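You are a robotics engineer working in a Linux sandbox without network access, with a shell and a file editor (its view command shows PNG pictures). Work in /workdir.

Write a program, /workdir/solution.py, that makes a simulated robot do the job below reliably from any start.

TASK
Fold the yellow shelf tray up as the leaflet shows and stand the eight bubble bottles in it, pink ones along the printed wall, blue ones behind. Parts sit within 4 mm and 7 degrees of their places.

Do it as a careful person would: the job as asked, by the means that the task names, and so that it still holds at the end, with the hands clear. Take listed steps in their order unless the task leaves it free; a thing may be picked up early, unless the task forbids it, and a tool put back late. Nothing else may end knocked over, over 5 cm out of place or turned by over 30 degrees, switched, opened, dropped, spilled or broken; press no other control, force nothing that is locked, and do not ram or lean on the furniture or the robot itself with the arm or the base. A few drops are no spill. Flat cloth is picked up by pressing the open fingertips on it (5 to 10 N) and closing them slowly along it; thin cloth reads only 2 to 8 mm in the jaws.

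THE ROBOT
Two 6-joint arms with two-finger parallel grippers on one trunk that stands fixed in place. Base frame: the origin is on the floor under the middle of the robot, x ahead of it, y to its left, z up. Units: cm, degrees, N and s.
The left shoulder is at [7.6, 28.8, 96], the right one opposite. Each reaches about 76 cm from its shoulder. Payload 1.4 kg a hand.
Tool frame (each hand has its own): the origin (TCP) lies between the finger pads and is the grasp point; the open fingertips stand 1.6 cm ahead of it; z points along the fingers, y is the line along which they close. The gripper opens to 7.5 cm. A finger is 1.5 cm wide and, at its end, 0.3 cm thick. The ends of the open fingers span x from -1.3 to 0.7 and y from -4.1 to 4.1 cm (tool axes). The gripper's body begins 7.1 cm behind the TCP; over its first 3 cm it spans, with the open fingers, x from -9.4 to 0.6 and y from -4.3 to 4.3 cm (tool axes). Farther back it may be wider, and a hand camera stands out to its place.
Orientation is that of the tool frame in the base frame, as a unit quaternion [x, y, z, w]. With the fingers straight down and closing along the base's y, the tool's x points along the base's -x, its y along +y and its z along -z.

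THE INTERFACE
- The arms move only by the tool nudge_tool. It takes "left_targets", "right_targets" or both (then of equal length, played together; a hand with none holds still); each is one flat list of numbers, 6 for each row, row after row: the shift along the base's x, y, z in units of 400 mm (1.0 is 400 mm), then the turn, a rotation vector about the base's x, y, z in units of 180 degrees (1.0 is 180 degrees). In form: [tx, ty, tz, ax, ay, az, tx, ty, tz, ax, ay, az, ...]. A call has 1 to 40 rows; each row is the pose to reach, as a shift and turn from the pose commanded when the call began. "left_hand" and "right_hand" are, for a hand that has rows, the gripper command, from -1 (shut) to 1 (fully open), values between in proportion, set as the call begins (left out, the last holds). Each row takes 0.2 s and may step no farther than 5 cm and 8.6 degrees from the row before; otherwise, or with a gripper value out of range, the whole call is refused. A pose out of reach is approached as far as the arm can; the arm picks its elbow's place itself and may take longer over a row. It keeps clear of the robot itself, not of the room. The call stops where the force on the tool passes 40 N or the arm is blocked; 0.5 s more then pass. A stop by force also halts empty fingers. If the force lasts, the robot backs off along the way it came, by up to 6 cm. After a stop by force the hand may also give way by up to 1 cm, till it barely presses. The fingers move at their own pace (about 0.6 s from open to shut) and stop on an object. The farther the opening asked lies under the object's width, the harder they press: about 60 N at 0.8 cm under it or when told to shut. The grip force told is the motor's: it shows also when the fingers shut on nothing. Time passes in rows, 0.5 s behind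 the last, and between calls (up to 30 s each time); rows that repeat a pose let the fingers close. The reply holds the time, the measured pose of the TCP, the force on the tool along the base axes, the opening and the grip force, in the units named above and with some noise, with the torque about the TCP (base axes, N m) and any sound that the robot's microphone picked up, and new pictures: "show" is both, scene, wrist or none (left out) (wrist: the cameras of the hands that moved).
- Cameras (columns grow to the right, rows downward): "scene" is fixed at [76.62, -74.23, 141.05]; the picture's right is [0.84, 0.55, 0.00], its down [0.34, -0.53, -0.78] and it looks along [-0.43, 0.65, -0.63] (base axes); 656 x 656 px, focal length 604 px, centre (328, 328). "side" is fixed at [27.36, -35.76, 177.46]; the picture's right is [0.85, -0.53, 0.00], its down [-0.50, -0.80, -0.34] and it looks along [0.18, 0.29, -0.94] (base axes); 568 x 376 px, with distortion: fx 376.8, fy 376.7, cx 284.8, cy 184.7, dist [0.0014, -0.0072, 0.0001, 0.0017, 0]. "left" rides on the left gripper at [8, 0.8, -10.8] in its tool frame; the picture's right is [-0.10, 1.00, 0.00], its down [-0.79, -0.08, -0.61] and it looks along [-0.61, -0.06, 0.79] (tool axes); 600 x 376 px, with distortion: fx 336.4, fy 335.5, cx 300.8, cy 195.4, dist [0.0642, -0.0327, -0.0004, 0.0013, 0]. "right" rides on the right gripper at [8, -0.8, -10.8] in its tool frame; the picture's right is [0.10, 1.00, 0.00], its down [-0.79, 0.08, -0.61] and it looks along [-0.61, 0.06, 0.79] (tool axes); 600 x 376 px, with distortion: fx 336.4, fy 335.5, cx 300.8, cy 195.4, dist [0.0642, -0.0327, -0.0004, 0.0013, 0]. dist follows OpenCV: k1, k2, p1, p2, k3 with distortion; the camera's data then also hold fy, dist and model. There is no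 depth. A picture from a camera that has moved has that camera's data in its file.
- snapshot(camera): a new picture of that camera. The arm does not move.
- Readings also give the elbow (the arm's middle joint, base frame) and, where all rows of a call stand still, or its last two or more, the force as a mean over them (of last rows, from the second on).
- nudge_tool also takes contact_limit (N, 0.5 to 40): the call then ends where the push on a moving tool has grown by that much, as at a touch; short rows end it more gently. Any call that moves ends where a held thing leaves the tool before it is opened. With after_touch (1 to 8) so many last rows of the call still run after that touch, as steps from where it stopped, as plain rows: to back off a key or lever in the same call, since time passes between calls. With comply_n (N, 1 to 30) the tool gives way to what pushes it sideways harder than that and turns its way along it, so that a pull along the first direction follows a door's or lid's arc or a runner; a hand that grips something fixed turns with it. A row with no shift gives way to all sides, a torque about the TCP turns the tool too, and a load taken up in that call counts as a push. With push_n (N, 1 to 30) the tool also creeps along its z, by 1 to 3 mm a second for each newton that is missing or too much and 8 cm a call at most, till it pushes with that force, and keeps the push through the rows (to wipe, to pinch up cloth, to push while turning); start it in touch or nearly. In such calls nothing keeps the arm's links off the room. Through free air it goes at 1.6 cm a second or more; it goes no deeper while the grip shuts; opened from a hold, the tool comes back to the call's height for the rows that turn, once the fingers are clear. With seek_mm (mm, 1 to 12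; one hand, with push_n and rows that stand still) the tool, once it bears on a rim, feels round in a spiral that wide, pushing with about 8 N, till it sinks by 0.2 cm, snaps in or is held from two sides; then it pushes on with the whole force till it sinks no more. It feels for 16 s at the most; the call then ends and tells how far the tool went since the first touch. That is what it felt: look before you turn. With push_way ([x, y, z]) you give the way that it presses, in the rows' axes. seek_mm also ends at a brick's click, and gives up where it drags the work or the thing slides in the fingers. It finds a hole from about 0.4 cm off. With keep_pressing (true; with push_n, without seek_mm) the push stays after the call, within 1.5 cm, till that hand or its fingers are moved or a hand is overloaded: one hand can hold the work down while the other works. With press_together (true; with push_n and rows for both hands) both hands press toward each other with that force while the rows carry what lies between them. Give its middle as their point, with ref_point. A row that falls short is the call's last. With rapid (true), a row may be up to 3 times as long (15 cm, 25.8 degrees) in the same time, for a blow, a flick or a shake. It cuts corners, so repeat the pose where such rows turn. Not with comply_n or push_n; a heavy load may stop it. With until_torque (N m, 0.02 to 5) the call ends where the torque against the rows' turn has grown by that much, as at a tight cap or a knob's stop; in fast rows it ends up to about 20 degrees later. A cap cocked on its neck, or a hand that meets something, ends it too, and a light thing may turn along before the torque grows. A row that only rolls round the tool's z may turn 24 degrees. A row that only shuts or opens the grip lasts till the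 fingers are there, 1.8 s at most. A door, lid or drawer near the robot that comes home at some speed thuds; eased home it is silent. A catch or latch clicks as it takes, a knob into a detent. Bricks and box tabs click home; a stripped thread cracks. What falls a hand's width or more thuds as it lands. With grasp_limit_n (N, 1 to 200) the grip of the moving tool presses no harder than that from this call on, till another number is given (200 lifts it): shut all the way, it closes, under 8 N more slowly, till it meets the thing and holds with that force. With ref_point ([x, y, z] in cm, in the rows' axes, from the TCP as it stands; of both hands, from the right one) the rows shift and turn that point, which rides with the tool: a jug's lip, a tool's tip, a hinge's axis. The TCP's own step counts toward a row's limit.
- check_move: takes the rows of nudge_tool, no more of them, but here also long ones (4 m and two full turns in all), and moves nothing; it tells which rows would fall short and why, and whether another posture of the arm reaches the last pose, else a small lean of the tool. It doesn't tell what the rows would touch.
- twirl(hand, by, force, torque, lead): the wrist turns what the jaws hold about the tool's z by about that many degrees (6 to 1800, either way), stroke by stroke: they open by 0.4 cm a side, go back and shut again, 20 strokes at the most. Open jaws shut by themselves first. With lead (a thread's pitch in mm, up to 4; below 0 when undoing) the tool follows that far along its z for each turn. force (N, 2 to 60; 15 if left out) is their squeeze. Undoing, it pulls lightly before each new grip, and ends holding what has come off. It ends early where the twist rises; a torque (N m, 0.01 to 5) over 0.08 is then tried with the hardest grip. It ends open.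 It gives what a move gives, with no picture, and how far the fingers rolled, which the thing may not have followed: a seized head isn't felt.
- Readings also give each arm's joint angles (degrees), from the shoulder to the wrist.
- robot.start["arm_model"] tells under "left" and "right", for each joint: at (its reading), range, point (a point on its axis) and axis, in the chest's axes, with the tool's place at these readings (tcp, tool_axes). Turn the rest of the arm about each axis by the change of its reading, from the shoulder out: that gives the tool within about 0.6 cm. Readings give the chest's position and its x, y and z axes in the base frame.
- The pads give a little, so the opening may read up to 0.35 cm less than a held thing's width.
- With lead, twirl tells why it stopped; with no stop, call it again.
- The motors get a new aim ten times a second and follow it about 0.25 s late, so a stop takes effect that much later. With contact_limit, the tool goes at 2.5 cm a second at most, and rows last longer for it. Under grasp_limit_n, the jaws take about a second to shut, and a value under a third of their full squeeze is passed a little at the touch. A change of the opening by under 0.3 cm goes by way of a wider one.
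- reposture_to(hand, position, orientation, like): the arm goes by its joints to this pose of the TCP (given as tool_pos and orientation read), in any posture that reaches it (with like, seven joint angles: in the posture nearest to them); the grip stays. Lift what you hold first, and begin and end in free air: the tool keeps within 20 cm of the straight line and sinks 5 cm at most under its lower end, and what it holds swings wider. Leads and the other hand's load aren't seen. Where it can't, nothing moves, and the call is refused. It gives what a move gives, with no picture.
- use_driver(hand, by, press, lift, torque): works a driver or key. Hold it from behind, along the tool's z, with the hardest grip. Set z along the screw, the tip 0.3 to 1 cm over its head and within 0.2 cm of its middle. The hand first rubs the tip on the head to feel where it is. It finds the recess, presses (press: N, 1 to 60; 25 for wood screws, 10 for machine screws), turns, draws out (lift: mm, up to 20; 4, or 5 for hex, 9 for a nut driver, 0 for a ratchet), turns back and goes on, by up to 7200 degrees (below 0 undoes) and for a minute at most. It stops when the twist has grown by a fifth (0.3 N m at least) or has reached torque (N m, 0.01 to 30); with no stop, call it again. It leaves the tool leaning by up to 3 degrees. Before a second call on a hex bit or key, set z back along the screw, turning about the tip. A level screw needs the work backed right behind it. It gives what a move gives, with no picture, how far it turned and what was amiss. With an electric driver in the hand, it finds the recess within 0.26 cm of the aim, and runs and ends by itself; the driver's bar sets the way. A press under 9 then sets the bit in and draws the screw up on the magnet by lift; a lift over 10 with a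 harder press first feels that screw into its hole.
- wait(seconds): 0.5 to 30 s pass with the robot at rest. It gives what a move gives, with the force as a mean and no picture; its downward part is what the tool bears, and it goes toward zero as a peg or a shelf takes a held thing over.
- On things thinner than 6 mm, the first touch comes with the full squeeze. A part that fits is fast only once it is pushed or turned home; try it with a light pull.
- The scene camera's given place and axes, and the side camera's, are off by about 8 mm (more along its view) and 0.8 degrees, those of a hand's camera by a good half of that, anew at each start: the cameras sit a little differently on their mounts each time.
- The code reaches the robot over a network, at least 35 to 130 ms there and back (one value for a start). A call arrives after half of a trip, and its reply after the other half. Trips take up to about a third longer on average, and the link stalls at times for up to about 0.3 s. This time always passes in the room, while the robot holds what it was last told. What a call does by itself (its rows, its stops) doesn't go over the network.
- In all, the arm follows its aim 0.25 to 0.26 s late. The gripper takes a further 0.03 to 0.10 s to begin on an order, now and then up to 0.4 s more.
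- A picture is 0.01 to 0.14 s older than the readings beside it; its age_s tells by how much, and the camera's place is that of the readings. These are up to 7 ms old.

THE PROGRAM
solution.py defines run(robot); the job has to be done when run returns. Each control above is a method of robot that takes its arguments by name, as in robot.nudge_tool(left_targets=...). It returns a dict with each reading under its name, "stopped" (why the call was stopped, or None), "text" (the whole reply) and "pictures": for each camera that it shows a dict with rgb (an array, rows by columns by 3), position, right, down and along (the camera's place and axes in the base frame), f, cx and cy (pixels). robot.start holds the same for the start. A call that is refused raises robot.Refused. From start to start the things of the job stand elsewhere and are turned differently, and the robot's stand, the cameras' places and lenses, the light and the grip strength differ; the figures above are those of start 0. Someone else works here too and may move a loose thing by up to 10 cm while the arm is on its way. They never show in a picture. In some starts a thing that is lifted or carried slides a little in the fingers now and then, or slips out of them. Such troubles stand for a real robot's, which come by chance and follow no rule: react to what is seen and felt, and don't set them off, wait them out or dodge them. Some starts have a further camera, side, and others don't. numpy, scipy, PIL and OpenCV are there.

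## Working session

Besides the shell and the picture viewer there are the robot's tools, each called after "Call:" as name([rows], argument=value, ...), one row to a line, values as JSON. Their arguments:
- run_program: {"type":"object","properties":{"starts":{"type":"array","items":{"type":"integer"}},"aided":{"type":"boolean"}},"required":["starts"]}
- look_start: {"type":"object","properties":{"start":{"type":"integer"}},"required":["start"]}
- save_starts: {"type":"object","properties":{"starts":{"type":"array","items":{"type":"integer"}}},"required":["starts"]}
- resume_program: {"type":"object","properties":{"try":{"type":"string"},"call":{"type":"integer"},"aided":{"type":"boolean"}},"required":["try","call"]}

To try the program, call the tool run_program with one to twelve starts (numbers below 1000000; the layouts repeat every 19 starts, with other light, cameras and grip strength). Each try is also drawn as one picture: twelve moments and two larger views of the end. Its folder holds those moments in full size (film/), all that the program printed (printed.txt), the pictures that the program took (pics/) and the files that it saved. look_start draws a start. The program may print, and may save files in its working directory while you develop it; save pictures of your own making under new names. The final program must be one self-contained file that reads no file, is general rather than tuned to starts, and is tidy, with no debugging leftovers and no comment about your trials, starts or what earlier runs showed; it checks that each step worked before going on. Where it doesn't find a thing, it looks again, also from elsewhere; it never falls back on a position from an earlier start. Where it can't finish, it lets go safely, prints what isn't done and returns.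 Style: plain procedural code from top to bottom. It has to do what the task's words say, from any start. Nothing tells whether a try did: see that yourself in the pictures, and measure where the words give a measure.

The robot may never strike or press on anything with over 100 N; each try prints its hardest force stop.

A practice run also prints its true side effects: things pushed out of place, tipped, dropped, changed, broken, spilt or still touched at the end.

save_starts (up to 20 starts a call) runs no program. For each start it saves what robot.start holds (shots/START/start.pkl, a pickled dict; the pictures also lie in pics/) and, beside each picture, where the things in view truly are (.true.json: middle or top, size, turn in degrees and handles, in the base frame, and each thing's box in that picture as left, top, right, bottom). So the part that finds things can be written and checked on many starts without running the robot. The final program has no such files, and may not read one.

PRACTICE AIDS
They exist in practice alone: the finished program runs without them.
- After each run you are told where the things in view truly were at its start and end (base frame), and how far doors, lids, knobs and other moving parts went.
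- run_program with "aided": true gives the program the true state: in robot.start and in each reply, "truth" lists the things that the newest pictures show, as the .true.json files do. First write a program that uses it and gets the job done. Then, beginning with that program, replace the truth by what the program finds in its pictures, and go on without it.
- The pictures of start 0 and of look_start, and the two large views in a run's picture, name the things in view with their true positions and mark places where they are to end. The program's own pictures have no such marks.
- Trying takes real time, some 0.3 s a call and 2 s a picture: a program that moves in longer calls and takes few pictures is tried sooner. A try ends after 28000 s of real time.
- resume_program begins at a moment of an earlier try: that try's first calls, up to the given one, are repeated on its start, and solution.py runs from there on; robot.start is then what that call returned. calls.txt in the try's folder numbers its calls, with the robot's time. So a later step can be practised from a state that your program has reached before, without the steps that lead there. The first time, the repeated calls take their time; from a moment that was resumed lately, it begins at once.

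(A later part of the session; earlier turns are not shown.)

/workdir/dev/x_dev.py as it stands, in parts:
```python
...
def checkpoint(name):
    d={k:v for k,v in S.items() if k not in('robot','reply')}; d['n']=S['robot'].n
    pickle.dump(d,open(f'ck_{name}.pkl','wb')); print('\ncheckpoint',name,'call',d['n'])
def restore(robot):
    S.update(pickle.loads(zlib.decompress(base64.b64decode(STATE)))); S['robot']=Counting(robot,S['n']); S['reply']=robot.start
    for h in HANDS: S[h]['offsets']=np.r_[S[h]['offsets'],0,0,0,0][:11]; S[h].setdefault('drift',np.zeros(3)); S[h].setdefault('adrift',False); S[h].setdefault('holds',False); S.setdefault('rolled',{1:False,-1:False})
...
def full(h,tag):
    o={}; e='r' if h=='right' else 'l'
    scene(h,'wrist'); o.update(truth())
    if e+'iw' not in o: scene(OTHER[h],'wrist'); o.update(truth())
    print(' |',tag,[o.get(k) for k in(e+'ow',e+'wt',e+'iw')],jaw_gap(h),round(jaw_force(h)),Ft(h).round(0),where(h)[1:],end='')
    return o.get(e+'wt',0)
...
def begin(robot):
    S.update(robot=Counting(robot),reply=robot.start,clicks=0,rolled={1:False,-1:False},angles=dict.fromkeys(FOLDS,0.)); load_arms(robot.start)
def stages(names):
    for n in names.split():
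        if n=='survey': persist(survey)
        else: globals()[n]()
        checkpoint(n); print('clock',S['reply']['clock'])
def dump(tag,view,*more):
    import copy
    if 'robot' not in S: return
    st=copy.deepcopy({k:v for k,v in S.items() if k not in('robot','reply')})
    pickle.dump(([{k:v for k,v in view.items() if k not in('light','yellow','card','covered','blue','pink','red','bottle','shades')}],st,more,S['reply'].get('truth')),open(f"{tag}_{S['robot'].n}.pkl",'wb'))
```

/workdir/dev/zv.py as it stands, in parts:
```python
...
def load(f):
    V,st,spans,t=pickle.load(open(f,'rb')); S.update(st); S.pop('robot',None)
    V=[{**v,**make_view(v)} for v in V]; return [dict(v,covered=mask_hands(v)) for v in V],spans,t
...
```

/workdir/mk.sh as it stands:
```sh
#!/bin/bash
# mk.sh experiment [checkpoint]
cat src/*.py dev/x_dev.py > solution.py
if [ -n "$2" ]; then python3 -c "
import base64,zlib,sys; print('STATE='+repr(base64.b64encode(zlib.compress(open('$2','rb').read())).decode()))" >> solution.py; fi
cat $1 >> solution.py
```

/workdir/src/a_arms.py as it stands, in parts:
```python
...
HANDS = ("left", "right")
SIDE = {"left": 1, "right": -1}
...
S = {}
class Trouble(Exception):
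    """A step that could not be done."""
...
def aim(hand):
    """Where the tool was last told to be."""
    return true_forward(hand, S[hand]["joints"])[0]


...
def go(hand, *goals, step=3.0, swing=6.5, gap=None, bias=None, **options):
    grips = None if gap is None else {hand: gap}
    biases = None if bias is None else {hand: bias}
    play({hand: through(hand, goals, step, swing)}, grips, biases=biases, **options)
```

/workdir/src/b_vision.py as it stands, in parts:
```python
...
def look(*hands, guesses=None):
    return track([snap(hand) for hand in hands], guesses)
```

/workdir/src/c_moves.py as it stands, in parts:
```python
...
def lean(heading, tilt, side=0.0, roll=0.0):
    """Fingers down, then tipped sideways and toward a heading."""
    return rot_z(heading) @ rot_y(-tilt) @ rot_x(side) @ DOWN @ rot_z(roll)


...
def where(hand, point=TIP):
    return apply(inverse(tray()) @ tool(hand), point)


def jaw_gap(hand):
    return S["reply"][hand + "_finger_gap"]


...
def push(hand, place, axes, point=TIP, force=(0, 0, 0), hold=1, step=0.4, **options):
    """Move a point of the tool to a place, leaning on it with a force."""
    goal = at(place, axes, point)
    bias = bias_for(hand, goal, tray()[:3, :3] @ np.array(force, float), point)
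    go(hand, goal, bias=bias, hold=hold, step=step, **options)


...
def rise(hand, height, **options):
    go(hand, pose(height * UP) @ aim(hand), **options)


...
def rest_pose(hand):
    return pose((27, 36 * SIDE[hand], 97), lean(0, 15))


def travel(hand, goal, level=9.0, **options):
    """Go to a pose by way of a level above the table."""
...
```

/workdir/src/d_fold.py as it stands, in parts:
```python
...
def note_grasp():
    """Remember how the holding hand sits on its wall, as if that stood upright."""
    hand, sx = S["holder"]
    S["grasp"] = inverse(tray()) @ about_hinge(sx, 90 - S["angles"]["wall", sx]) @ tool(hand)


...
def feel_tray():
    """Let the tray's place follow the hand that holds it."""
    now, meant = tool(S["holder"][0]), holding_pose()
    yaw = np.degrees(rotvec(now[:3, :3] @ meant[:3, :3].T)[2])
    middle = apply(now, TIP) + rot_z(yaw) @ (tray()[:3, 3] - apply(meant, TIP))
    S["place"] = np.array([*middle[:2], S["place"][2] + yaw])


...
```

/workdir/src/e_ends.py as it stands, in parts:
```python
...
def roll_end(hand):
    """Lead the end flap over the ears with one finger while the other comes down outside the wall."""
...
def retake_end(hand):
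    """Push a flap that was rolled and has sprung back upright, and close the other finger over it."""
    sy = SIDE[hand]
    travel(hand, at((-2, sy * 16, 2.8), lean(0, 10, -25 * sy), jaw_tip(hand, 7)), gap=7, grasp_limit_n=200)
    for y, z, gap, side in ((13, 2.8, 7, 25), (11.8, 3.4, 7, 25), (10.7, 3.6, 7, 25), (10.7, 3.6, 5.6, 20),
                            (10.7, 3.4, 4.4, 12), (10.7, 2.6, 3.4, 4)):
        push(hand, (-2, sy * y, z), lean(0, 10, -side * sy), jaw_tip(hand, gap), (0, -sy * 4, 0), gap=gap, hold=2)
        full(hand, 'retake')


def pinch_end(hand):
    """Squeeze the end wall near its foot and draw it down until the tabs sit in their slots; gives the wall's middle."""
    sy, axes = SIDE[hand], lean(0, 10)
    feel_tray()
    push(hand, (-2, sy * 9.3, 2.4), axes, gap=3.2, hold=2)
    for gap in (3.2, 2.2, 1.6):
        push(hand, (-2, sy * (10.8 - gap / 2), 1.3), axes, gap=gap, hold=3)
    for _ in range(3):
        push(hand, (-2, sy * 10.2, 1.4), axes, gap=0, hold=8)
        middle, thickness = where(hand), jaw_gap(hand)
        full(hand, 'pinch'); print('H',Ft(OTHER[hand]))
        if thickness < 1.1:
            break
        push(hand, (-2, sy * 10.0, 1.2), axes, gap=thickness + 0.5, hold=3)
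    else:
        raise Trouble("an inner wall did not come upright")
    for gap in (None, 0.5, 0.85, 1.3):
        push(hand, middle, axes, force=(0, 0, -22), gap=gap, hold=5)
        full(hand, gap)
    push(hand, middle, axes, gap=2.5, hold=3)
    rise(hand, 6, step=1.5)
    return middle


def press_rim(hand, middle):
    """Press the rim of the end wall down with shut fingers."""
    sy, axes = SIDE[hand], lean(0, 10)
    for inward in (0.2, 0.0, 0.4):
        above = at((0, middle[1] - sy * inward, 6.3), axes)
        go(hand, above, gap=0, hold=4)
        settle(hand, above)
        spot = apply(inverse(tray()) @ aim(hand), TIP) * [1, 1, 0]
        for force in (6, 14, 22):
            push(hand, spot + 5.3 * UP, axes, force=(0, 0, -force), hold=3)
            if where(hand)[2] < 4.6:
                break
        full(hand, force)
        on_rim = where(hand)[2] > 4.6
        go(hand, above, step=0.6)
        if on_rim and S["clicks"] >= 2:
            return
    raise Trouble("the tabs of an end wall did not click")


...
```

Call:
resume_program(try="106_start1", call=407, aided=true)

```text
start 1: the program ran to its end; ended at 1064 s after 233 calls; force stops 0; side effects: none; picture: runs/113_start1/film.png
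truly, at the start (base frame, cm): yellow shelf tray middle [44.5, -2.1, 74.1], turned -109.0 degrees; small bubble bottle middle [36.2, 18.0, 79.9], turned 18.0 degrees; small bubble bottle middle [37.3, -36.8, 79.9], turned 17.0 degrees; small bubble bottle middle [40.6, 32.6, 79.9], turned -108.0 degrees; small bubble bottle middle [42.5, -44.1, 79.9], turned 63.0 degrees; small bubble bottle middle [47.4, -34.2, 79.9], turned 60.0 degrees; small bubble bottle middle [54.5, 26.1, 79.9], turned -2.0 degrees; small bubble bottle middle [59.7, -33.3, 79.9], turned 111.0 degrees; small bubble bottle middle [64.0, 30.8, 79.9], turned 67.0 degrees; yellow shelf tray right inner wall middle [38.4, -19.6, 74.1], turned to -0.0 degrees (shut 90.0, open 0.0); yellow shelf tray right wall top middle [39.3, -17.0, 74.1], turned to -0.0 degrees (shut 90.0, open 0.0); yellow shelf tray right outer wall middle [40.2, -14.4, 74.1], turned to 0.0 degrees (shut 90.0, open 0.0); yellow shelf tray right front ear middle [33.0, -11.3, 74.1], turned to 0.0 degrees (shut 90.0, open 0.0); yellow shelf tray right back ear middle [47.7, -16.5, 74.1], turned to -0.0 degrees (shut 90.0, open 0.0); yellow shelf tray front wall middle [37.1, 0.5, 74.1], turned to -0.0 degrees (shut 90.0, open 0.0); yellow shelf tray back wall middle [52.0, -4.7, 74.1], turned to -0.0 degrees (shut 90.0, open 0.0)
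truly, at the end (base frame, cm): yellow shelf tray middle [42.7, 1.8, 74.1], turned -90.0 degrees; small bubble bottle middle [35.7, 40.0, 79.9], turned 60.0 degrees; small bubble bottle middle [37.3, -36.8, 79.9], turned 17.0 degrees; small bubble bottle middle [41.1, 34.5, 79.9], turned -104.0 degrees; small bubble bottle middle [42.5, -44.1, 79.9], turned 63.0 degrees; small bubble bottle middle [47.4, -34.2, 79.9], turned 60.0 degrees; small bubble bottle middle [55.5, 34.4, 79.9], turned 8.0 degrees; small bubble bottle middle [58.3, -35.0, 79.9], turned 109.0 degrees; small bubble bottle middle [64.0, 30.8, 79.9], turned 67.0 degrees; yellow shelf tray left wall top middle [42.6, 12.1, 79.1], turned to 87.5 degrees (shut 90.0, open 0.0); yellow shelf tray left front ear middle [39.5, 12.0, 76.5], turned to 89.5 degrees (shut 90.0, open 0.0); yellow shelf tray left inner wall middle [42.6, 11.7, 76.7], turned to 91.7 degrees (shut 90.0, open 0.0); yellow shelf tray left outer wall middle [42.6, 12.4, 76.6], turned to 89.4 degrees (shut 90.0, open 0.0); yellow shelf tray front wall middle [37.2, 1.8, 76.6], turned to 89.4 degrees (shut 90.0, open 0.0); yellow shelf tray right wall top middle [42.7, -8.4, 79.0], turned to 92.4 degrees (shut 90.0, open 0.0); yellow shelf tray left back ear middle [45.9, 12.1, 76.6], turned to 89.4 degrees (shut 90.0, open 0.0)
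truly, parts that move: yellow shelf tray right inner wall turns from 90 (shut) to 0 (open) degrees: -0 at the start, -0 to 111.8 on the way, 86.8 at the end; yellow shelf tray right wall top turns from 90 (shut) to 0 (open) degrees: -0 at the start, -0 to 98.1 on the way, 92.4 at the end; yellow shelf tray right outer wall turns from 90 (shut) to 0 (open) degrees: 0 at the start, 0 to 90.5 on the way, 89.4 at the end; yellow shelf tray right front ear turns from 90 (shut) to 0 (open) degrees: 0 at the start, 0 to 90.2 on the way, 89.5 at the end; yellow shelf tray right back ear turns from 90 (shut) to 0 (open) degrees: -0 at the start, -0 to 90.2 on the way, 89.4 at the end; yellow shelf tray front wall turns from 90 (shut) to 0 (open) degrees: -0 at the start, -0 to 90.9 on the way, 89.4 at the end; yellow shelf tray back wall turns from 90 (shut) to 0 (open) degrees: -0 at the start, -0 to 86.9 on the way, 86.9 at the end; yellow shelf tray left front ear turns from 90 (shut) to 0 (open) degrees: 86.9 at the start, 86.3 to 90.1 on the way, 89.5 at the end
0,4 [-5.48  4.09  2.26]]
 look506 0.74 [43.07  0.22 -1.  ] [0.37 0.32 0.  ] lbe=83/89.4 lfe=85/89.4 row=26/ rwt=2/ riw=2/1.4
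 [pinch T=([43.0, -0.1, 74.2], -91.0, 0) fw=89.1 riw=1.4 g0.2/54 F0,0,5 [-5.42  6.6   2.2 ]]
 look515 0.79 [43.07  1.86  0.01] [0.17 0.26 0.01] lbe=83/89.4 lfe=85/89.4
 | roll [86.8, 86.8, 50.3] 3.2 1 [-1.  1.  2.] [-9.57  2.99]
  left-tool call 532 stopped in row 4 (right hand): the held thing left the tool; [-1.5, 0.3, 6.4] [0.9, 0.8, 0.9]
 | pinch [90.3, 68.2, 111.8] 0.86 54 [-0. -1.  5.] [-10.26   1.48]H [0.2 0.7 9.9]
 | None [90.3, 68.2, 111.8] 0.86 54 [ 0.  0. 25.] [-10.4    1.57] | 0.5 [90.3, 70.6, 109.6] 0.86 29 [-0.  0. 24.] [-10.41   1.55] | 0.85 [90.0, 71.0, 109.1] 0.94 6 [-2. -1.  5.] [-10.32   0.74] | 1.3 [89.8, 69.6, 108.6] 1.33 1 [-2. -1.  4.] [-10.32   0.71] | 22 [52.5, 53.0, 69.1] 0.0 38 [-1.  1. 21.] [-10.19   5.33] | 22 [51.0, 55.7, 66.5] 0.0 39 [ 1.  0. 20.] [-10.41   5.33] | 22 [51.5, 49.3, 73.2] 0.0 39 [ 1.  1. 22.] [-9.91  5.36]
RETRY close_end ('right',) the tabs of an end wall did not click

 look583 0.63 [42.83  2.43 -0.14] [ 0.03  0.33 -0.14] row=51/52.0 rwt=50/50.9 riw=50/64.9
 [pinch T=([42.8, 2.1, 74.1], -90.0, 0) fw=90.9 riw=64.8 g0.2/54 F-2,2,4 [-5.39  6.71  2.21]]
 look592 0.68 [42.7   2.19  0.3 ] [0.   0.49 0.3 ] lbe=83/89.4 lfe=85/89.5 riw=50/64.8
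 | retake [69.9, 51.9, 64.8] 7.02 0 [-2. -2.  0.] [-9.08  4.61] | retake [90.5, 51.9, 64.8] 7.02 2 [-2. -2. -1.] [-7.95  5.2 ] | retake [90.5, 51.9, 64.7] 7.06 2 [-1. -6. -0.] [-7.75  5.14] | retake [90.5, 51.9, 64.7] 5.69 3 [-1. -5. -1.] [-8.17  4.64] | retake [90.5, 51.9, 64.7] 4.45 2 [-2. -6.  2.] [-8.62  4.08]
  left-tool call 604 stopped in row 4 (right hand): the held thing left the tool; [-0.5, 2.1, 4.5] [1.6, 1.1, -0.2]
 | retake [90.5, 59.8, 70.9] 3.47 3 [-2. -6.  3.] [-9.02  3.05]
  left-tool call 607 stopped in row 3 (right hand): the held thing left the tool; [-1.9, 1.8, 7.2] [2.2, 0.1, -0.1]
 | pinch [90.3, 68.6, 111.5] 0.86 54 [ 3. -0.  0.] [-10.4   1.3]H [-1.16  2.62 14.  ]
 | None [90.2, 68.6, 111.5] 0.86 54 [ 2. -0. 20.] [-10.34   1.44] | 0.5 [90.2, 68.8, 111.3] 0.86 28 [-0. -1. 18.] [-10.35   1.44] | 0.85 [90.2, 73.2, 107.0] 0.9 29 [2. 1. 6.] [-10.38   0.78] | 1.3 [89.6, 74.0, 104.8] 1.29 0 [2. 0. 4.] [-10.43   0.74]
  SOUND call 628 ['heard: click, click']
 | 22 [90.5, 93.9, 86.7] 0.0 42 [ 1. -1. 20.] [-10.1    5.37]
 look637 0.63 [42.87  2.09  0.87] [ 0.07  0.19 -0.13] lbe=83/89.4 lfe=85/89.5

checkpoint fold_ends call 640
clock 1063.6
```

```bash
cd /workdir; head -16 runs/113_start1/printed.txt | cut -c1-700
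```

```text
 look410 0.87 [43.28 -0.01  0.74] [ 0.08 -0.01 -0.26] low=1/0.1 lwt=1/0.0 liw=1/-0.1
 [pinch T=([43.1, -0.1, 74.1], -90.0, 0) fw=87.8 rfe=88.6 rbe=84.0 bw=86.6 lfe=86.9 g0.2/54 F-1,-1,5 [-5.51 -4.22  2.13]]
 look428 0.86 [43.08  0.12  0.95] [ 0.08  0.22 -0.05] low=28/ lwt=1/1.3 liw=1/1.4
 [pinch T=([42.9, -0.1, 74.2], -90.0, 0) liw=1.4 g0.2/54 F-0,-0,6 [-5.53 -6.59  2.15]]
 look437 0.88 [43.   -1.71 -0.11] [ 0.1  -0.01 -0.11] 
 | roll [86.9, 90.3, 41.8] 3.2 2 [ 0. -2.  3.] [9.27 3.18]
  left-tool call 454 stopped in row 4 (left hand): the held thing left the tool;  [-0.2, -0.6, -0.1] [-1.1, -0.4, 1.1]
 | pinch [89.8, 73.7, 106.6] 0.86 54 [ 3. -0.  4.] [10.14  1.47]H [1.19 1.6  7.3 ]
 | None [90.0, 73.8, 106.5] 0.86 54 [ 1. -0. 22.] [10.08  1.61] | 0.5 [89.9, 75.0, 105.3] 0.9 29 [-1.  0. 20.] [10.1  1.6] | 0.85 [90.0, 78.4, 102.1] 0.86 32 [-3.  1.  2.] [10.07  0.68] | 1.3 [89.6, 79.1, 101.3] 1.29 1 [-1. -1.  2.] [10.28  0.68]
  SOUND call 471 ['heard: click, click']
 | 22 [90.4, 89.0, 91.6] 0.0 42 [ 1. -1. 23.] [10.09  5.32]
 look480 0.74 [43.1  -2.    0.33] [ 0.1  -0.    0.33] 

 look488 0.73 [43.28 -1.8   0.35] [ 0.38  0.2  -0.65] lbe=83/89.4 lfe=85/89.4 row=0/ rwt=1/ riw=1/
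 [pinch T=([43.2, -2.0, 74.2], -89.0, 0) lfe=89.4 liw=91.6 lwt=87.6 low=89.4 lbe=89.4 g0.2/54 F-0,-0,4 [-5.48  4.09  2.26]]
```

```bash
cd /workdir; cat > dev/ck.py <<'EOF'
import pickle,sys
v,st,sp,t=pickle.load(open(sys.argv[1],'rb')); st['n']=int(sys.argv[1].split('_')[-1][:-4])
pickle.dump(st,open('pics/ck_a.pkl','wb'))
EOF
python3 dev/ck.py runs/113_start1/v_515.pkl
cat > dev/e53.py <<'EOF'
def P(hand,*a,**k):
    push(hand,*a,**k); full(hand,k.get('gap')); print()
@guard
def run(robot):
    restore(robot)
    hand='right'; sy = SIDE[hand]; axes=lean(0,10)
    look(hand); note_grasp()
    roll_end(hand)
    feel_tray()
    push(hand, (-2, sy * 9.3, 2.4), axes, gap=3.2, hold=2)
    for gap in (3.2, 2.2, 1.6):
        push(hand, (-2, sy * (10.8 - gap / 2), 1.3), axes, gap=gap, hold=3)
    P(hand, (-2, sy * 10.2, 1.4), axes, gap=0, hold=8)
    checkpoint('pinched')
    for g in (0.8,0.72,0.64,0.56):
        push(hand, (-2, sy * 10.2, 2.0), axes, gap=1.15, hold=3)
        P(hand, (-2, sy * 10.2, 2.0), axes, gap=0, hold=5)
        middle=where(hand)
        push(hand, middle, axes, force=(0, 0, -27), hold=2)
        P(hand, middle, axes, force=(0, 0, -27), gap=g, hold=8)
EOF
./mk.sh dev/e53.py pics/ck_a.pkl
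```

```text
(no output)
```

Call:
resume_program(try="113_start1", call=515, aided=true)

```text
start 1: the program ran to its end; ended at 957 s after 45 calls; force stops 0; side effects: shelf tray front is still touched; shelf tray right side is still touched; shelf tray right inner is still touched; picture: runs/114_start1/film.png
truly, at the start (base frame, cm): yellow shelf tray middle [44.5, -2.1, 74.1], turned -109.0 degrees; small bubble bottle middle [36.2, 18.0, 79.9], turned 18.0 degrees; small bubble bottle middle [37.3, -36.8, 79.9], turned 17.0 degrees; small bubble bottle middle [40.6, 32.6, 79.9], turned -108.0 degrees; small bubble bottle middle [42.5, -44.1, 79.9], turned 63.0 degrees; small bubble bottle middle [47.4, -34.2, 79.9], turned 60.0 degrees; small bubble bottle middle [54.5, 26.1, 79.9], turned -2.0 degrees; small bubble bottle middle [59.7, -33.3, 79.9], turned 111.0 degrees; small bubble bottle middle [64.0, 30.8, 79.9], turned 67.0 degrees; yellow shelf tray right inner wall middle [38.4, -19.6, 74.1], turned to -0.0 degrees (shut 90.0, open 0.0); yellow shelf tray right wall top middle [39.3, -17.0, 74.1], turned to -0.0 degrees (shut 90.0, open 0.0); yellow shelf tray right outer wall middle [40.2, -14.4, 74.1], turned to 0.0 degrees (shut 90.0, open 0.0); yellow shelf tray right front ear middle [33.0, -11.3, 74.1], turned to 0.0 degrees (shut 90.0, open 0.0); yellow shelf tray right back ear middle [47.7, -16.5, 74.1], turned to -0.0 degrees (shut 90.0, open 0.0); yellow shelf tray front wall middle [37.1, 0.5, 74.1], turned to -0.0 degrees (shut 90.0, open 0.0); yellow shelf tray back wall middle [52.0, -4.7, 74.1], turned to -0.0 degrees (shut 90.0, open 0.0)
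truly, at the end (base frame, cm): yellow shelf tray middle [42.9, 1.6, 74.1], turned -90.0 degrees; small bubble bottle middle [35.7, 40.0, 79.9], turned 60.0 degrees; small bubble bottle middle [37.3, -36.8, 79.9], turned 17.0 degrees; small bubble bottle middle [41.1, 34.5, 79.9], turned -104.0 degrees; small bubble bottle middle [42.5, -44.1, 79.9], turned 63.0 degrees; small bubble bottle middle [47.4, -34.2, 79.9], turned 60.0 degrees; small bubble bottle middle [55.5, 34.4, 79.9], turned 8.0 degrees; small bubble bottle middle [58.3, -35.0, 79.9], turned 109.0 degrees; small bubble bottle middle [64.0, 30.8, 79.9], turned 67.0 degrees; yellow shelf tray right front ear middle [39.7, -8.6, 76.5], turned to 89.6 degrees (shut 90.0, open 0.0); yellow shelf tray right inner wall middle [42.9, -8.3, 76.7], turned to 98.6 degrees (shut 90.0, open 0.0); yellow shelf tray right outer wall middle [42.9, -9.0, 76.6], turned to 90.1 degrees (shut 90.0, open 0.0); yellow shelf tray right wall top middle [42.9, -8.6, 79.1], turned to 81.9 degrees (shut 90.0, open 0.0); yellow shelf tray left front ear middle [39.8, 11.8, 76.5], turned to 89.4 degrees (shut 90.0, open 0.0); yellow shelf tray right back ear middle [46.1, -8.7, 76.6], turned to 89.6 degrees (shut 90.0, open 0.0); yellow shelf tray left inner wall middle [42.9, 11.4, 76.7], turned to 91.6 degrees (shut 90.0, open 0.0)
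truly, parts that move: yellow shelf tray right inner wall turns from 90 (shut) to 0 (open) degrees: -0 at the start, -0 to 111.9 on the way, 98.6 at the end; yellow shelf tray right wall top turns from 90 (shut) to 0 (open) degrees: -0 at the start, -0 to 97.4 on the way, 81.9 at the end; yellow shelf tray right outer wall turns from 90 (shut) to 0 (open) degrees: 0 at the start, 0 to 90.5 on the way, 90.1 at the end; yellow shelf tray right front ear turns from 90 (shut) to 0 (open) degrees: 0 at the start, 0 to 90.1 on the way, 89.6 at the end; yellow shelf tray right back ear turns from 90 (shut) to 0 (open) degrees: -0 at the start, -0 to 90.4 on the way, 89.6 at the end; yellow shelf tray front wall turns from 90 (shut) to 0 (open) degrees: -0 at the start, -0 to 89.1 on the way, 88.8 at the end; yellow shelf tray back wall turns from 90 (shut) to 0 (open) degrees: -0 at the start, -0 to 86.6 on the way, 85.9 at the end; yellow shelf tray left front ear turns from 90 (shut) to 0 (open) degrees: 86.9 at the start, 86.3 to 90.1 on the way, 89.4 at the end

 look516 0.79 [43.07  1.85  0.02] [0.17 0.25 0.02] lbe=83/89.4 lfe=85/89.4
 | roll [86.7, 84.1, 56.3] 3.2 1 [2. 3. 1.] [-9.66  2.93]
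  left-tool call 533 stopped in row 4 (right hand): the held thing left the tool; [-1.6, 1.0, 5.0] [-0.6, 0.7, -1.1]
 | 0 [90.3, 69.0, 111.1] 0.86 54 [-2. -0.  2.] [-10.2   1.5]

checkpoint pinched call 536
 | 0 [90.1, 68.1, 111.9] 0.86 43 [-1. -1.  0.] [-10.29   1.81]
 | 0.8 [90.3, 68.5, 111.6] 0.86 42 [ 0.  0. 24.] [-10.32   1.74]
 | 0 [90.3, 68.4, 111.6] 0.86 49 [ 1.  0. -3.] [-10.27   1.83]

  SOUND call 547 ['heard: click, click']
 | 0.72 [90.1, 81.5, 99.0] 0.9 15 [-1. -0. 18.] [-10.21   1.63]
 | 0 [90.4, 81.5, 99.1] 0.86 54 [ 1.  1. -1.] [-10.4    1.68]
 | 0.64 [90.1, 81.5, 99.0] 0.9 19 [ 0.  0. 23.] [-10.41   1.7 ]
 | 0 [90.3, 81.9, 98.7] 0.86 54 [ 2.  0. -1.] [-10.47   1.7 ]
 | 0.56 [90.1, 81.9, 98.6] 0.9 24 [-1.  1. 24.] [-10.52   1.7 ]
```

```bash
cd /workdir; python3 - <<'EOF'
p='src/e_ends.py'; s=open(p).read()
a=s.index('def pinch_end'); b=s.index('def press_rim')
s=s[:a]+'''def pinch_end(hand):
    """Squeeze the end wall near its foot, then ease the grip and draw it down until the tabs click; gives its middle."""
    sy, axes, middle = SIDE[hand], lean(0, 10), None
    feel_tray()
    for y, z, gap in ((9.3, 2.4, 3.2), (9.2, 1.3, 3.2), (9.7, 1.3, 2.2)):
        push(hand, (-2, sy * y, z), axes, gap=gap, hold=3)
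    for squeeze in (0.14, 0.2, 0.12, 0.26, 0.16):
        push(hand, (-2, sy * 10.2, 1.5), axes, gap=0, hold=7)
        thickness = jaw_gap(hand)
        full(hand, 'pinch')
        if thickness < 1.1:
            middle = where(hand)
            push(hand, middle, axes, force=(0, 0, -26), hold=2)
            push(hand, middle, axes, force=(0, 0, -26), gap=thickness - squeeze, hold=8)
            full(hand, squeeze)
        push(hand, (-2, sy * 10.2, 1.7 if thickness < 1.1 else 1.1), axes, gap=thickness + 0.35, hold=3)
        if S["clicks"] >= 2:
            break
    go(hand, aim(hand), gap=2.5, hold=3)
    rise(hand, 6, step=1.5)
    if middle is None:
        raise Trouble("an inner wall did not come upright")
    return middle


'''+s[b:]
s=s.replace("        full(hand, 'retake')\n","")
open(p,'w').write(s)
EOF
cat > dev/sum.sh <<'EOF'
#!/bin/bash
for d in "$@"; do echo "== $d"; grep "RETRY\|STOP\|SHORT\|SOUND\|TROUBLE\|Error\|^clock" $d/printed.txt | cut -c1-150 | sed 's/the force on the tool passed its limit/F/; s/(the readings are.*//' | tr '\n' ';' | sed 's/  */ /g'; echo; done
EOF
chmod +x dev/sum.sh
cat > dev/e50.py <<'EOF'
import builtins
LOG=[]
def print(*a,end='\n',sep=' '):
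    t=sep.join(str(x) for x in a)+end; LOG.append(t)
    if any(w in t for w in ('RETRY','STOP','SHORT','TROUBLE','checkpoint','thud')): builtins.print(t.strip().replace('the force on the tool passed its limit','F').split('(the readings')[0][:170])
def run(robot):
    try:
        begin(robot); stages('survey raise_walls fold_ears fold_ends fill_tray')
        for h in HANDS: travel(h,rest_pose(h))
    except Trouble as e: print('TROUBLE',e)
    finally: open('log.txt','w').write(''.join(LOG))
EOF
./mk.sh dev/e50.py; python3 -c "import solution"
```

```text
(no output)
```

Call:
run_program(starts=[0,1,2], aided=true)

```text
start 0: the program ran to its end; ended at 2169 s after 1447 calls; force stops 3, the hardest at 45 N; side effects: none; picture: runs/115_start0/film.png
truly, at the start (base frame, cm): yellow shelf tray middle [44.0, -1.8, 74.1], turned -108.0 degrees; small bubble bottle middle [41.3, 25.5, 79.9], turned 4.0 degrees; small bubble bottle middle [42.9, -30.2, 79.9], turned 167.0 degrees; small bubble bottle middle [44.5, 34.3, 79.9], turned 35.0 degrees; small bubble bottle middle [36.6, -38.7, 79.9], turned 72.0 degrees; small bubble bottle middle [56.8, -29.0, 79.9], turned 7.0 degrees; small bubble bottle middle [49.6, 22.2, 79.9], turned -28.0 degrees; small bubble bottle middle [58.8, -42.8, 79.9], turned 13.0 degrees; small bubble bottle middle [63.6, 21.7, 79.9], turned 69.0 degrees; yellow shelf tray front wall middle [36.5, 0.7, 74.1], turned to -0.0 degrees (shut 90.0, open 0.0); yellow shelf tray left front ear middle [40.6, 12.5, 74.1], turned to -0.0 degrees (shut 90.0, open 0.0); yellow shelf tray left outer wall middle [48.1, 10.5, 74.1], turned to 0.0 degrees (shut 90.0, open 0.0); yellow shelf tray left wall top middle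 [49.0, 13.2, 74.1], turned to -0.0 degrees (shut 90.0, open 0.0); yellow shelf tray left inner wall middle [49.8, 15.8, 74.1], turned to -0.0 degrees (shut 90.0, open 0.0); yellow shelf tray right front ear middle [32.7, -11.3, 74.1], turned to 0.0 degrees (shut 90.0, open 0.0); yellow shelf tray back wall middle [51.5, -4.3, 74.1], turned to -0.0 degrees (shut 90.0, open 0.0)
truly, at the end (base frame, cm): yellow shelf tray middle [43.0, 1.6, 74.1], turned -91.0 degrees; small bubble bottle middle [46.3, 8.6, 80.2], turned 7.0 degrees; small bubble bottle middle [46.2, -0.2, 80.2], turned 172.0 degrees; small bubble bottle middle [45.6, 4.4, 80.2], turned 31.0 degrees; small bubble bottle middle [46.2, -5.3, 80.2], turned 95.0 degrees; small bubble bottle middle [40.8, -5.2, 80.2], turned 8.0 degrees; small bubble bottle middle [41.2, 8.3, 80.2], turned -17.0 degrees; small bubble bottle middle [40.9, -0.7, 80.2], turned 27.0 degrees; small bubble bottle middle [40.9, 3.6, 80.2], turned 77.0 degrees; yellow shelf tray left wall top middle [43.1, 11.9, 79.1], turned to 88.6 degrees (shut 90.0, open 0.0); yellow shelf tray left front ear middle [40.0, 11.9, 76.5], turned to 89.5 degrees (shut 90.0, open 0.0); yellow shelf tray left outer wall middle [43.1, 12.2, 76.6], turned to 89.4 degrees (shut 90.0, open 0.0); yellow shelf tray left inner wall middle [43.1, 11.5, 76.7], turned to 90.6 degrees (shut 90.0, open 0.0); yellow shelf tray right wall top middle [42.9, -8.6, 79.0], turned to 89.1 degrees (shut 90.0, open 0.0); yellow shelf tray right front ear middle [39.8, -8.5, 76.5], turned to 89.5 degrees (shut 90.0, open 0.0); yellow shelf tray left back ear middle [46.5, 11.8, 76.7], turned to 89.4 degrees (shut 90.0, open 0.0)
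truly, parts that move: yellow shelf tray front wall turns from 90 (shut) to 0 (open) degrees: -0 at the start, -0 to 144.5 on the way, 90.1 at the end; yellow shelf tray left front ear turns from 90 (shut) to 0 (open) degrees: -0 at the start, -18 to 144.5 on the way, 89.5 at the end; yellow shelf tray left outer wall turns from 90 (shut) to 0 (open) degrees: 0 at the start, 0 to 90.5 on the way, 89.4 at the end; yellow shelf tray left wall top turns from 90 (shut) to 0 (open) degrees: -0 at the start, -0.2 to 98.4 on the way, 88.6 at the end; yellow shelf tray left inner wall turns from 90 (shut) to 0 (open) degrees: -0 at the start, -0 to 112.3 on the way, 90.6 at the end; yellow shelf tray right front ear turns from 90 (shut) to 0 (open) degrees: 0 at the start, -6.7 to 150.9 on the way, 89.5 at the end; yellow shelf tray back wall turns from 90 (shut) to 0 (open) degrees: -0 at the start, -0 to 146.4 on the way, 84 at the end; yellow shelf tray right inner wall turns from 90 (shut) to 0 (open) degrees: -0 at the start, -0.1 to 111.9 on the way, 90.1 at the end
checkpoint survey call 37
STOP call 174 stopped in row 3 (right hand): F at 40 N 
RETRY raise_wall ('left', 1) stopped in row 3 (right hand): F at 40 N 
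STOP call 216 stopped in row 4 (right hand): F at 40 N 
RETRY raise_wall ('left', 1) stopped in row 4 (right hand): F at 40 N 
checkpoint raise_walls call 258
checkpoint fold_ears call 360
RETRY close_end ('left',) the tabs of an end wall did not click
STOP call 477 stopped in row 4 (left hand): F at 45 N 
RETRY close_end ('left',) stopped in row 4 (left hand): F at 45 N 
SHORT call 517 ["left hand out of reach, approached as far as the arm can: row 1 (row 1: the arm can't take that pose from this posture; short by 0.0 cm and 3.0 degrees)"
RETRY close_end ('left',) a pose was out of reach
SHORT call 652 ["right hand out of reach, approached as far as the arm can: row 1 (row 1: the arm can't take that pose from this posture; short by 0.0 cm and 3.0 degrees)
RETRY close_end ('right',) a pose was out of reach
checkpoint fold_ends call 717
RETRY fill_slot ('pink', array([-2.55,  7.2 ,  0.3 ])) a bottle was not where it had been seen
checkpoint fill_tray call 1445

start 1: the program ran to its end; ended at 1421 s after 906 calls; force stops 0; side effects: none; picture: runs/115_start1/film.png
truly, at the start (base frame, cm): yellow shelf tray middle [44.5, -2.1, 74.1], turned -109.0 degrees; small bubble bottle middle [36.2, 18.0, 79.9], turned 18.0 degrees; small bubble bottle middle [37.3, -36.8, 79.9], turned 17.0 degrees; small bubble bottle middle [40.6, 32.6, 79.9], turned -108.0 degrees; small bubble bottle middle [42.5, -44.1, 79.9], turned 63.0 degrees; small bubble bottle middle [47.4, -34.2, 79.9], turned 60.0 degrees; small bubble bottle middle [54.5, 26.1, 79.9], turned -2.0 degrees; small bubble bottle middle [59.7, -33.3, 79.9], turned 111.0 degrees; small bubble bottle middle [64.0, 30.8, 79.9], turned 67.0 degrees; yellow shelf tray right inner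 wall middle [38.4, -19.6, 74.1], turned to -0.0 degrees (shut 90.0, open 0.0); yellow shelf tray right wall top middle [39.3, -17.0, 74.1], turned to -0.0 degrees (shut 90.0, open 0.0); yellow shelf tray right outer wall middle [40.2, -14.4, 74.1], turned to 0.0 degrees (shut 90.0, open 0.0); yellow shelf tray right front ear middle [33.0, -11.3, 74.1], turned to 0.0 degrees (shut 90.0, open 0.0); yellow shelf tray right back ear middle [47.7, -16.5, 74.1], turned to -0.0 degrees (shut 90.0, open 0.0); yellow shelf tray front wall middle [37.1, 0.5, 74.1], turned to -0.0 degrees (shut 90.0, open 0.0); yellow shelf tray back wall middle [52.0, -4.7, 74.1], turned to -0.0 degrees (shut 90.0, open 0.0)
truly, at the end (base frame, cm): yellow shelf tray middle [42.8, 1.7, 74.1], turned -90.0 degrees; small bubble bottle middle [45.4, 8.9, 80.2], turned 73.0 degrees; small bubble bottle middle [45.7, -0.7, 80.2], turned 30.0 degrees; small bubble bottle middle [45.4, 4.1, 80.2], turned -114.0 degrees; small bubble bottle middle [45.8, -5.5, 80.2], turned 85.0 degrees; small bubble bottle middle [40.7, -0.8, 80.2], turned 67.0 degrees; small bubble bottle middle [40.3, 4.3, 80.2], turned 2.0 degrees; small bubble bottle middle [58.3, -35.1, 79.9], turned 109.0 degrees; small bubble bottle middle [64.0, 30.8, 79.9], turned 67.0 degrees; yellow shelf tray right wall top middle [42.8, -8.5, 79.0], turned to 91.1 degrees (shut 90.0, open 0.0); yellow shelf tray right inner wall middle [42.8, -8.1, 76.6], turned to 88.1 degrees (shut 90.0, open 0.0); yellow shelf tray right front ear middle [39.6, -8.5, 76.5], turned to 89.4 degrees (shut 90.0, open 0.0); yellow shelf tray right outer wall middle [42.8, -8.9, 76.6], turned to 89.4 degrees (shut 90.0, open 0.0); yellow shelf tray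 front wall middle [37.3, 1.7, 76.6], turned to 89.2 degrees (shut 90.0, open 0.0); yellow shelf tray right back ear middle [46.0, -8.5, 76.6], turned to 89.4 degrees (shut 90.0, open 0.0); yellow shelf tray back wall middle [48.4, 1.7, 76.6], turned to 86.6 degrees (shut 90.0, open 0.0)
truly, parts that move: yellow shelf tray right inner wall turns from 90 (shut) to 0 (open) degrees: -0 at the start, -0 to 111 on the way, 88.1 at the end; yellow shelf tray right wall top turns from 90 (shut) to 0 (open) degrees: -0 at the start, -0 to 98.2 on the way, 91.1 at the end; yellow shelf tray right outer wall turns from 90 (shut) to 0 (open) degrees: 0 at the start, 0 to 90.5 on the way, 89.4 at the end; yellow shelf tray right front ear turns from 90 (shut) to 0 (open) degrees: 0 at the start, -6.2 to 150.5 on the way, 89.4 at the end; yellow shelf tray right back ear turns from 90 (shut) to 0 (open) degrees: -0 at the start, -9.4 to 141 on the way, 89.4 at the end; yellow shelf tray front wall turns from 90 (shut) to 0 (open) degrees: -0 at the start, -0 to 144.3 on the way, 89.2 at the end; yellow shelf tray back wall turns from 90 (shut) to 0 (open) degrees: -0 at the start, -0 to 146 on the way, 86.6 at the end; yellow shelf tray left front ear turns from 90 (shut) to 0 (open) degrees: -0 at the start, -17.4 to 144.9 on the way, 89.4 at the end
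checkpoint survey call 37
checkpoint raise_walls call 235
checkpoint fold_ears call 338
checkpoint fold_ends call 476
RETRY fill_slot ('blue', array([2.55, 7.2 , 0.3 ])) stopped in row 16 (left hand): the held thing left the tool; the commanded pose is now the measured one
RETRY fill_slot ('blue', array([2.55, 7.2 , 0.3 ])) a bottle was not where it had been seen
RETRY fill_slot ('pink', array([-2.55,  7.2 ,  0.3 ])) a bottle is out of reach
RETRY fill_slot ('pink', array([-2.55,  7.2 ,  0.3 ])) a bottle is out of reach
RETRY fill_slot ('pink', array([-2.55,  7.2 ,  0.3 ])) a bottle is out of reach
RETRY fill_slot ('pink', array([-2.55,  7.2 ,  0.3 ])) a bottle is out of reach
RETRY fill_slot ('pink', array([-2.55,  7.2 ,  0.3 ])) a bottle is out of reach
RETRY fill_slot ('pink', array([-2.55,  7.2 ,  0.3 ])) a bottle is out of reach
TROUBLE a bottle is out of reach

start 2: the program ran to its end; ended at 1508 s after 927 calls; force stops 2, the hardest at 40 N; side effects: shelf tray front is still touched; picture: runs/115_start2/film.png
truly, at the start (base frame, cm): yellow shelf tray middle [36.9, 9.8, 74.1], turned -101.0 degrees; small bubble bottle middle [25.3, 26.2, 79.9], turned 12.0 degrees; small bubble bottle middle [28.5, -23.7, 79.9], turned 19.0 degrees; small bubble bottle middle [26.9, 47.7, 79.9], turned 22.0 degrees; small bubble bottle middle [26.2, -33.7, 79.9], turned 56.0 degrees; small bubble bottle middle [42.7, -20.7, 79.9], turned -128.0 degrees; small bubble bottle middle [48.4, 27.0, 79.9], turned -2.0 degrees; small bubble bottle middle [33.6, -32.7, 79.9], turned -72.0 degrees; small bubble bottle middle [43.5, 39.9, 79.9], turned 129.0 degrees; yellow shelf tray left front ear middle [31.7, 23.6, 74.1], turned to -0.0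 degrees (shut 90.0, open 0.0); yellow shelf tray left outer wall middle [39.4, 22.5, 74.1], turned to 0.0 degrees (shut 90.0, open 0.0); yellow shelf tray left wall top middle [39.9, 25.3, 74.1], turned to -0.0 degrees (shut 90.0, open 0.0); yellow shelf tray left inner wall middle [40.4, 28.0, 74.1], turned to -0.0 degrees (shut 90.0, open 0.0); yellow shelf tray front wall middle [29.1, 11.3, 74.1], turned to -0.0 degrees (shut 90.0, open 0.0); yellow shelf tray left back ear middle [46.9, 20.6, 74.1], turned to 0.0 degrees (shut 90.0, open 0.0); yellow shelf tray back wall middle [44.7, 8.3, 74.1], turned to -0.0 degrees (shut 90.0, open 0.0)
truly, at the end (base frame, cm): yellow shelf tray middle [42.0, 1.8, 74.2], turned -90.0 degrees; small bubble bottle middle [31.0, 40.6, 79.9], turned 48.0 degrees; small bubble bottle middle [44.0, -35.1, 79.9], turned -5.0 degrees; small bubble bottle middle [26.9, 47.7, 79.9], turned 22.0 degrees; small bubble bottle middle [26.2, -33.7, 79.9], turned 56.0 degrees; small bubble bottle middle [51.6, -35.1, 79.9], turned -149.0 degrees; small bubble bottle middle [52.2, 40.5, 79.9], turned 15.0 degrees; small bubble bottle middle [36.4, -35.0, 79.9], turned -76.0 degrees; small bubble bottle middle [43.5, 39.9, 79.9], turned 129.0 degrees; yellow shelf tray left front ear middle [38.8, 12.0, 76.5], turned to 89.5 degrees (shut 90.0, open 0.0); yellow shelf tray right back ear middle [45.0, -8.7, 76.5], turned to 81.4 degrees (shut 90.0, open 0.0); yellow shelf tray left inner wall middle [42.0, 11.6, 76.7], turned to 87.6 degrees (shut 90.0, open 0.0); yellow shelf tray left wall top middle [41.9, 12.0, 79.1], turned to 91.5 degrees (shut 90.0, open 0.0); yellow shelf tray right front ear middle [38.8, -8.5, 76.5], turned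 to 87.1 degrees (shut 90.0, open 0.0); yellow shelf tray right inner wall middle [41.9, -13.5, 78.5], turned to 81.4 degrees (shut 90.0, open 0.0); yellow shelf tray left outer wall middle [42.0, 12.4, 76.6], turned to 89.4 degrees (shut 90.0, open 0.0)
truly, parts that move: yellow shelf tray left front ear turns from 90 (shut) to 0 (open) degrees: -0 at the start, -4.4 to 146.9 on the way, 89.5 at the end; yellow shelf tray left outer wall turns from 90 (shut) to 0 (open) degrees: 0 at the start, 0 to 90.6 on the way, 89.4 at the end; yellow shelf tray left wall top turns from 90 (shut) to 0 (open) degrees: -0 at the start, -0.1 to 98.6 on the way, 91.5 at the end; yellow shelf tray left inner wall turns from 90 (shut) to 0 (open) degrees: -0 at the start, -0.1 to 107.7 on the way, 87.6 at the end; yellow shelf tray front wall turns from 90 (shut) to 0 (open) degrees: -0 at the start, -0 to 143.8 on the way, 89.6 at the end; yellow shelf tray left back ear turns from 90 (shut) to 0 (open) degrees: 0 at the start, -10.5 to 163.5 on the way, 89.5 at the end; yellow shelf tray back wall turns from 90 (shut) to 0 (open) degrees: -0 at the start, -0 to 146.7 on the way, 90.2 at the end; yellow shelf tray right inner wall turns from 90 (shut) to 0 (open) degrees: -0 at the start, -0 to 157.6 on the way, 81.4 at the end
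checkpoint survey call 37
STOP call 191 stopped in row 5 (left hand): F at 40 N 
RETRY begin_walls () stopped in row 5 (left hand): F at 40 N 
STOP call 220 stopped in row 4 (left hand): F at 40 N 
RETRY begin_walls () stopped in row 4 (left hand): F at 40 N 
checkpoint raise_walls call 345
checkpoint fold_ears call 448
SHORT call 500 ["left hand out of reach, approached as far as the arm can: row 1 (row 1: the arm can't take that pose from this posture; short by 0.0 cm and 3.0 degrees)"
RETRY close_end ('left',) a pose was out of reach
RETRY close_end ('right',) stopped in row 4 (right hand): the held thing left the tool; the commanded pose is now the measured one
SHORT call 643 ["right hand out of reach, approached as far as the arm can: row 1 (row 1: the arm can't take that pose from this posture; short by 0.0 cm and 3.0 degrees)
RETRY close_end ('right',) a pose was out of reach
SHORT call 677 ["right hand out of reach, approached as far as the arm can: row 1 (row 1: the arm can't take that pose from this posture; short by 0.0 cm and 3.0 degrees)
RETRY close_end ('right',) a pose was out of reach
RETRY close_end ('right',) the tabs of an end wall did not click
RETRY close_end ('right',) the tabs of an end wall did not click
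RETRY close_end ('right',) the tabs of an end wall did not click
TROUBLE the tabs of an end wall did not click
```

```bash
cd /workdir; awk '/checkpoint fold_ears/{f=1} /checkpoint fold_ends/{f=0} f' runs/115_start0/log.txt | grep -v "^$\|^ look\|pinch T" | cut -c1-1100 | head -24
```

```text
checkpoint fold_ears call 360
clock 622.2
 | roll [88.1, 98.0, 39.6] 3.17 1 [-2. -1.  3.] [9.58 3.11] | pinch [90.0, 69.7, 110.4] 0.85 60 [1. 0. 4.] [10.08  1.69] | 0.14 [90.0, 70.0, 110.1] 0.9 16 [-0.  0.  1.] [9.83 2.23] | pinch [90.1, 67.7, 112.3] 0.85 34 [ 0. -0.  3.] [10.19  1.7 ] | 0.2 [90.1, 68.6, 111.5] 0.85 34 [-2.  1.  0.] [9.99 2.26] | pinch [90.0, 70.9, 109.3] 0.85 46 [ 2. -2.  3.] [10.16  1.65] | 0.12 [89.9, 71.2, 108.9] 0.9 15 [ 0.  1. -0.] [9.97 2.17] | pinch [90.0, 70.8, 109.4] 0.85 60 [-1.  0.  1.] [10.16  1.64] | 0.26 [90.1, 71.0, 109.1] 0.9 21 [-1.  1.  0.] [9.97 2.2 ] | pinch [90.0, 70.6, 109.5] 0.85 36 [ 1. -0.  2.] [10.24  1.63] | 0.16 [90.0, 70.8, 109.4] 0.85 36 [-2.  1. -0.] [10.02  2.14] | 22 [89.6, 70.8, 106.9] 0.0 46 [ 0. -0. 24.] [10.11  5.49] | 22 [89.5, 70.9, 105.9] 0.0 46 [-2.  1. 23.] [10.33  5.46] | 22 [89.5, 71.3, 105.0] 0.0 45 [-0.  1. 25.] [9.9  5.51]
RETRY close_end ('left',) the tabs of an end wall did not click
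  STOP call 477 stopped in row 4 (left hand): the force on the tool passed its limit at 45 N (the readings are from after the stop); the commanded pose is now the measured one
RETRY close_end ('left',) stopped in row 4 (left hand): the force on the tool passed its limit at 45 N (the readings are from after the stop); the commanded pose is now the measured one
 | pinch [89.8, 73.3, 107.0] 0.85 60 [-1. -0. -3.] [10.11  1.19] | 0.14 [89.8, 73.5, 106.8] 0.9 16 [ 0.  0. -0.] [9.84 1.63] | pinch [89.9, 76.0, 104.4] 0.85 60 [ 2. -1.  2.] [10.18  1.47]
  SHORT call 517 ["left hand out of reach, approached as far as the arm can: row 1 (row 1: the arm can't take that pose from this posture; short by 0.0 cm and 3.0 degrees)"]
RETRY close_end ('left',) a pose was out of reach
 | pinch [89.6, 77.5, 102.9] 0.85 60 [ 3. -3.  0.] [10.25  1.3 ] | 0.14 [89.7, 77.7, 102.7] 0.9 15 [-1. -1.  0.] [10.    1.77] | pinch [89.6, 78.3, 102.1] 0.88 60 [ 2. -2.  2.] [10.25  1.49] | 0.2 [89.6, 78.6, 101.8] 0.93 15 [-0. -1.  0.] [10.04  1.96] | pinch [89.6, 79.4, 101.1] 0.88 59 [-0. -3. -0.] [10.32  1.45] | 0.12 [89.6, 79.5, 100.9] 0.93 10 [-1. -0.  1.] [10.07  1.95] | pinch [89.6, 79.6, 100.8] 0.88 60 [ 2. -4.  3.] [10.32  1.52] | 0.26 [89.6, 79.6, 100.8] 0.9 20 [-1. -1.  1.] [10.1   2.06] | pinch [89.6, 80.2, 100.3] 0.88 60 [-1. -1.  2.] [10.31  1.51]
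  SOUND call 565 ['heard: click, click']
 | 0.16 [89.6, 80.2, 100.2] 0.93 15 [-0. -1.  0.] [10.12  2.04] | 22 [90.5, 90.4, 90.1] 0.0 44 [ 0.  1. 23.] [10.03  5.37]
 | roll [86.9, 89.0, 45.3] 3.27 1 [-1.  2.  2.] [-9.41  3.05] | pinch [90.1, 71.3, 108.9] 0.85 60 [-0. -1.  1.] [-10.15   1.57] | 0.14 [90.0, 71.4, 108.7] 0.9 16 [0. 1. 2.] [-9.92  2.09] | pinch [90.2, 68.2, 111.9] 0.85 35 [-2. -1.  2.] [-10.19   1.55] | 0.2 [90.1, 68.5, 111.6] 0.85 35 [-2. -0.  0.] [-9.94  2.07] | pinch [90.1, 68.5, 111.6] 0.85 42 [ 2. -0.  2.] [-10.18   1.67] | 0.12 [90.1, 68.6, 111.5] 0.85 42 [-1. -2.  0.] [-9.9   2.13] | pinch [90.0, 74.6, 105.7] 0.85 60 [-2. -2.  1.] [-10.2    1.51]
  SHORT call 652 ["right hand out of reach, approached as far as the arm can: row 1 (row 1: the arm can't take that pose from this posture; short by 0.0 cm and 3.0 degrees)"]
RETRY close_end ('right',) a pose was out of reach
 | pinch [89.6, 77.6, 102.8] 0.85 60 [ 2.  4. -0.] [-10.33   1.25] | 0.14 [89.7, 77.4, 102.9] 0.93 15 [1. 1. 2.] [-10.1    1.67] | pinch [89.6, 78.4, 102.1] 0.85 60 [2. 2. 0.] [-10.3    1.38] | 0.2 [89.6, 78.4, 102.0] 0.9 21 [-0.  1.  0.] [-10.11   1.83] | pinch [89.6, 78.9, 101.6] 0.88 60 [2. 2. 0.] [-10.37   1.44] | 0.12 [89.6, 79.0, 101.4] 0.93 9 [ 1.  1. -0.] [-10.13   1.88] | pinch [89.6, 79.8, 100.7] 0.88 61 [-0.  1.  1.] [-10.27   1.62] | 0.26 [89.6, 79.9, 100.6] 0.9 20 [-1. -0. -0.] [-10.11   2.14]
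  SOUND call 697 ['heard: click, click']
 | pinch [89.6, 80.6, 99.9] 0.88 60 [-1.  1.  2.] [-10.37   1.69] | 0.16 [89.6, 80.5, 99.9] 0.93 15 [-1. -0. -1.] [-10.13   2.22] | 22 [90.5, 90.8, 89.8] 0.0 44 [-1. -1. 20.] [-10.06   5.33]
```

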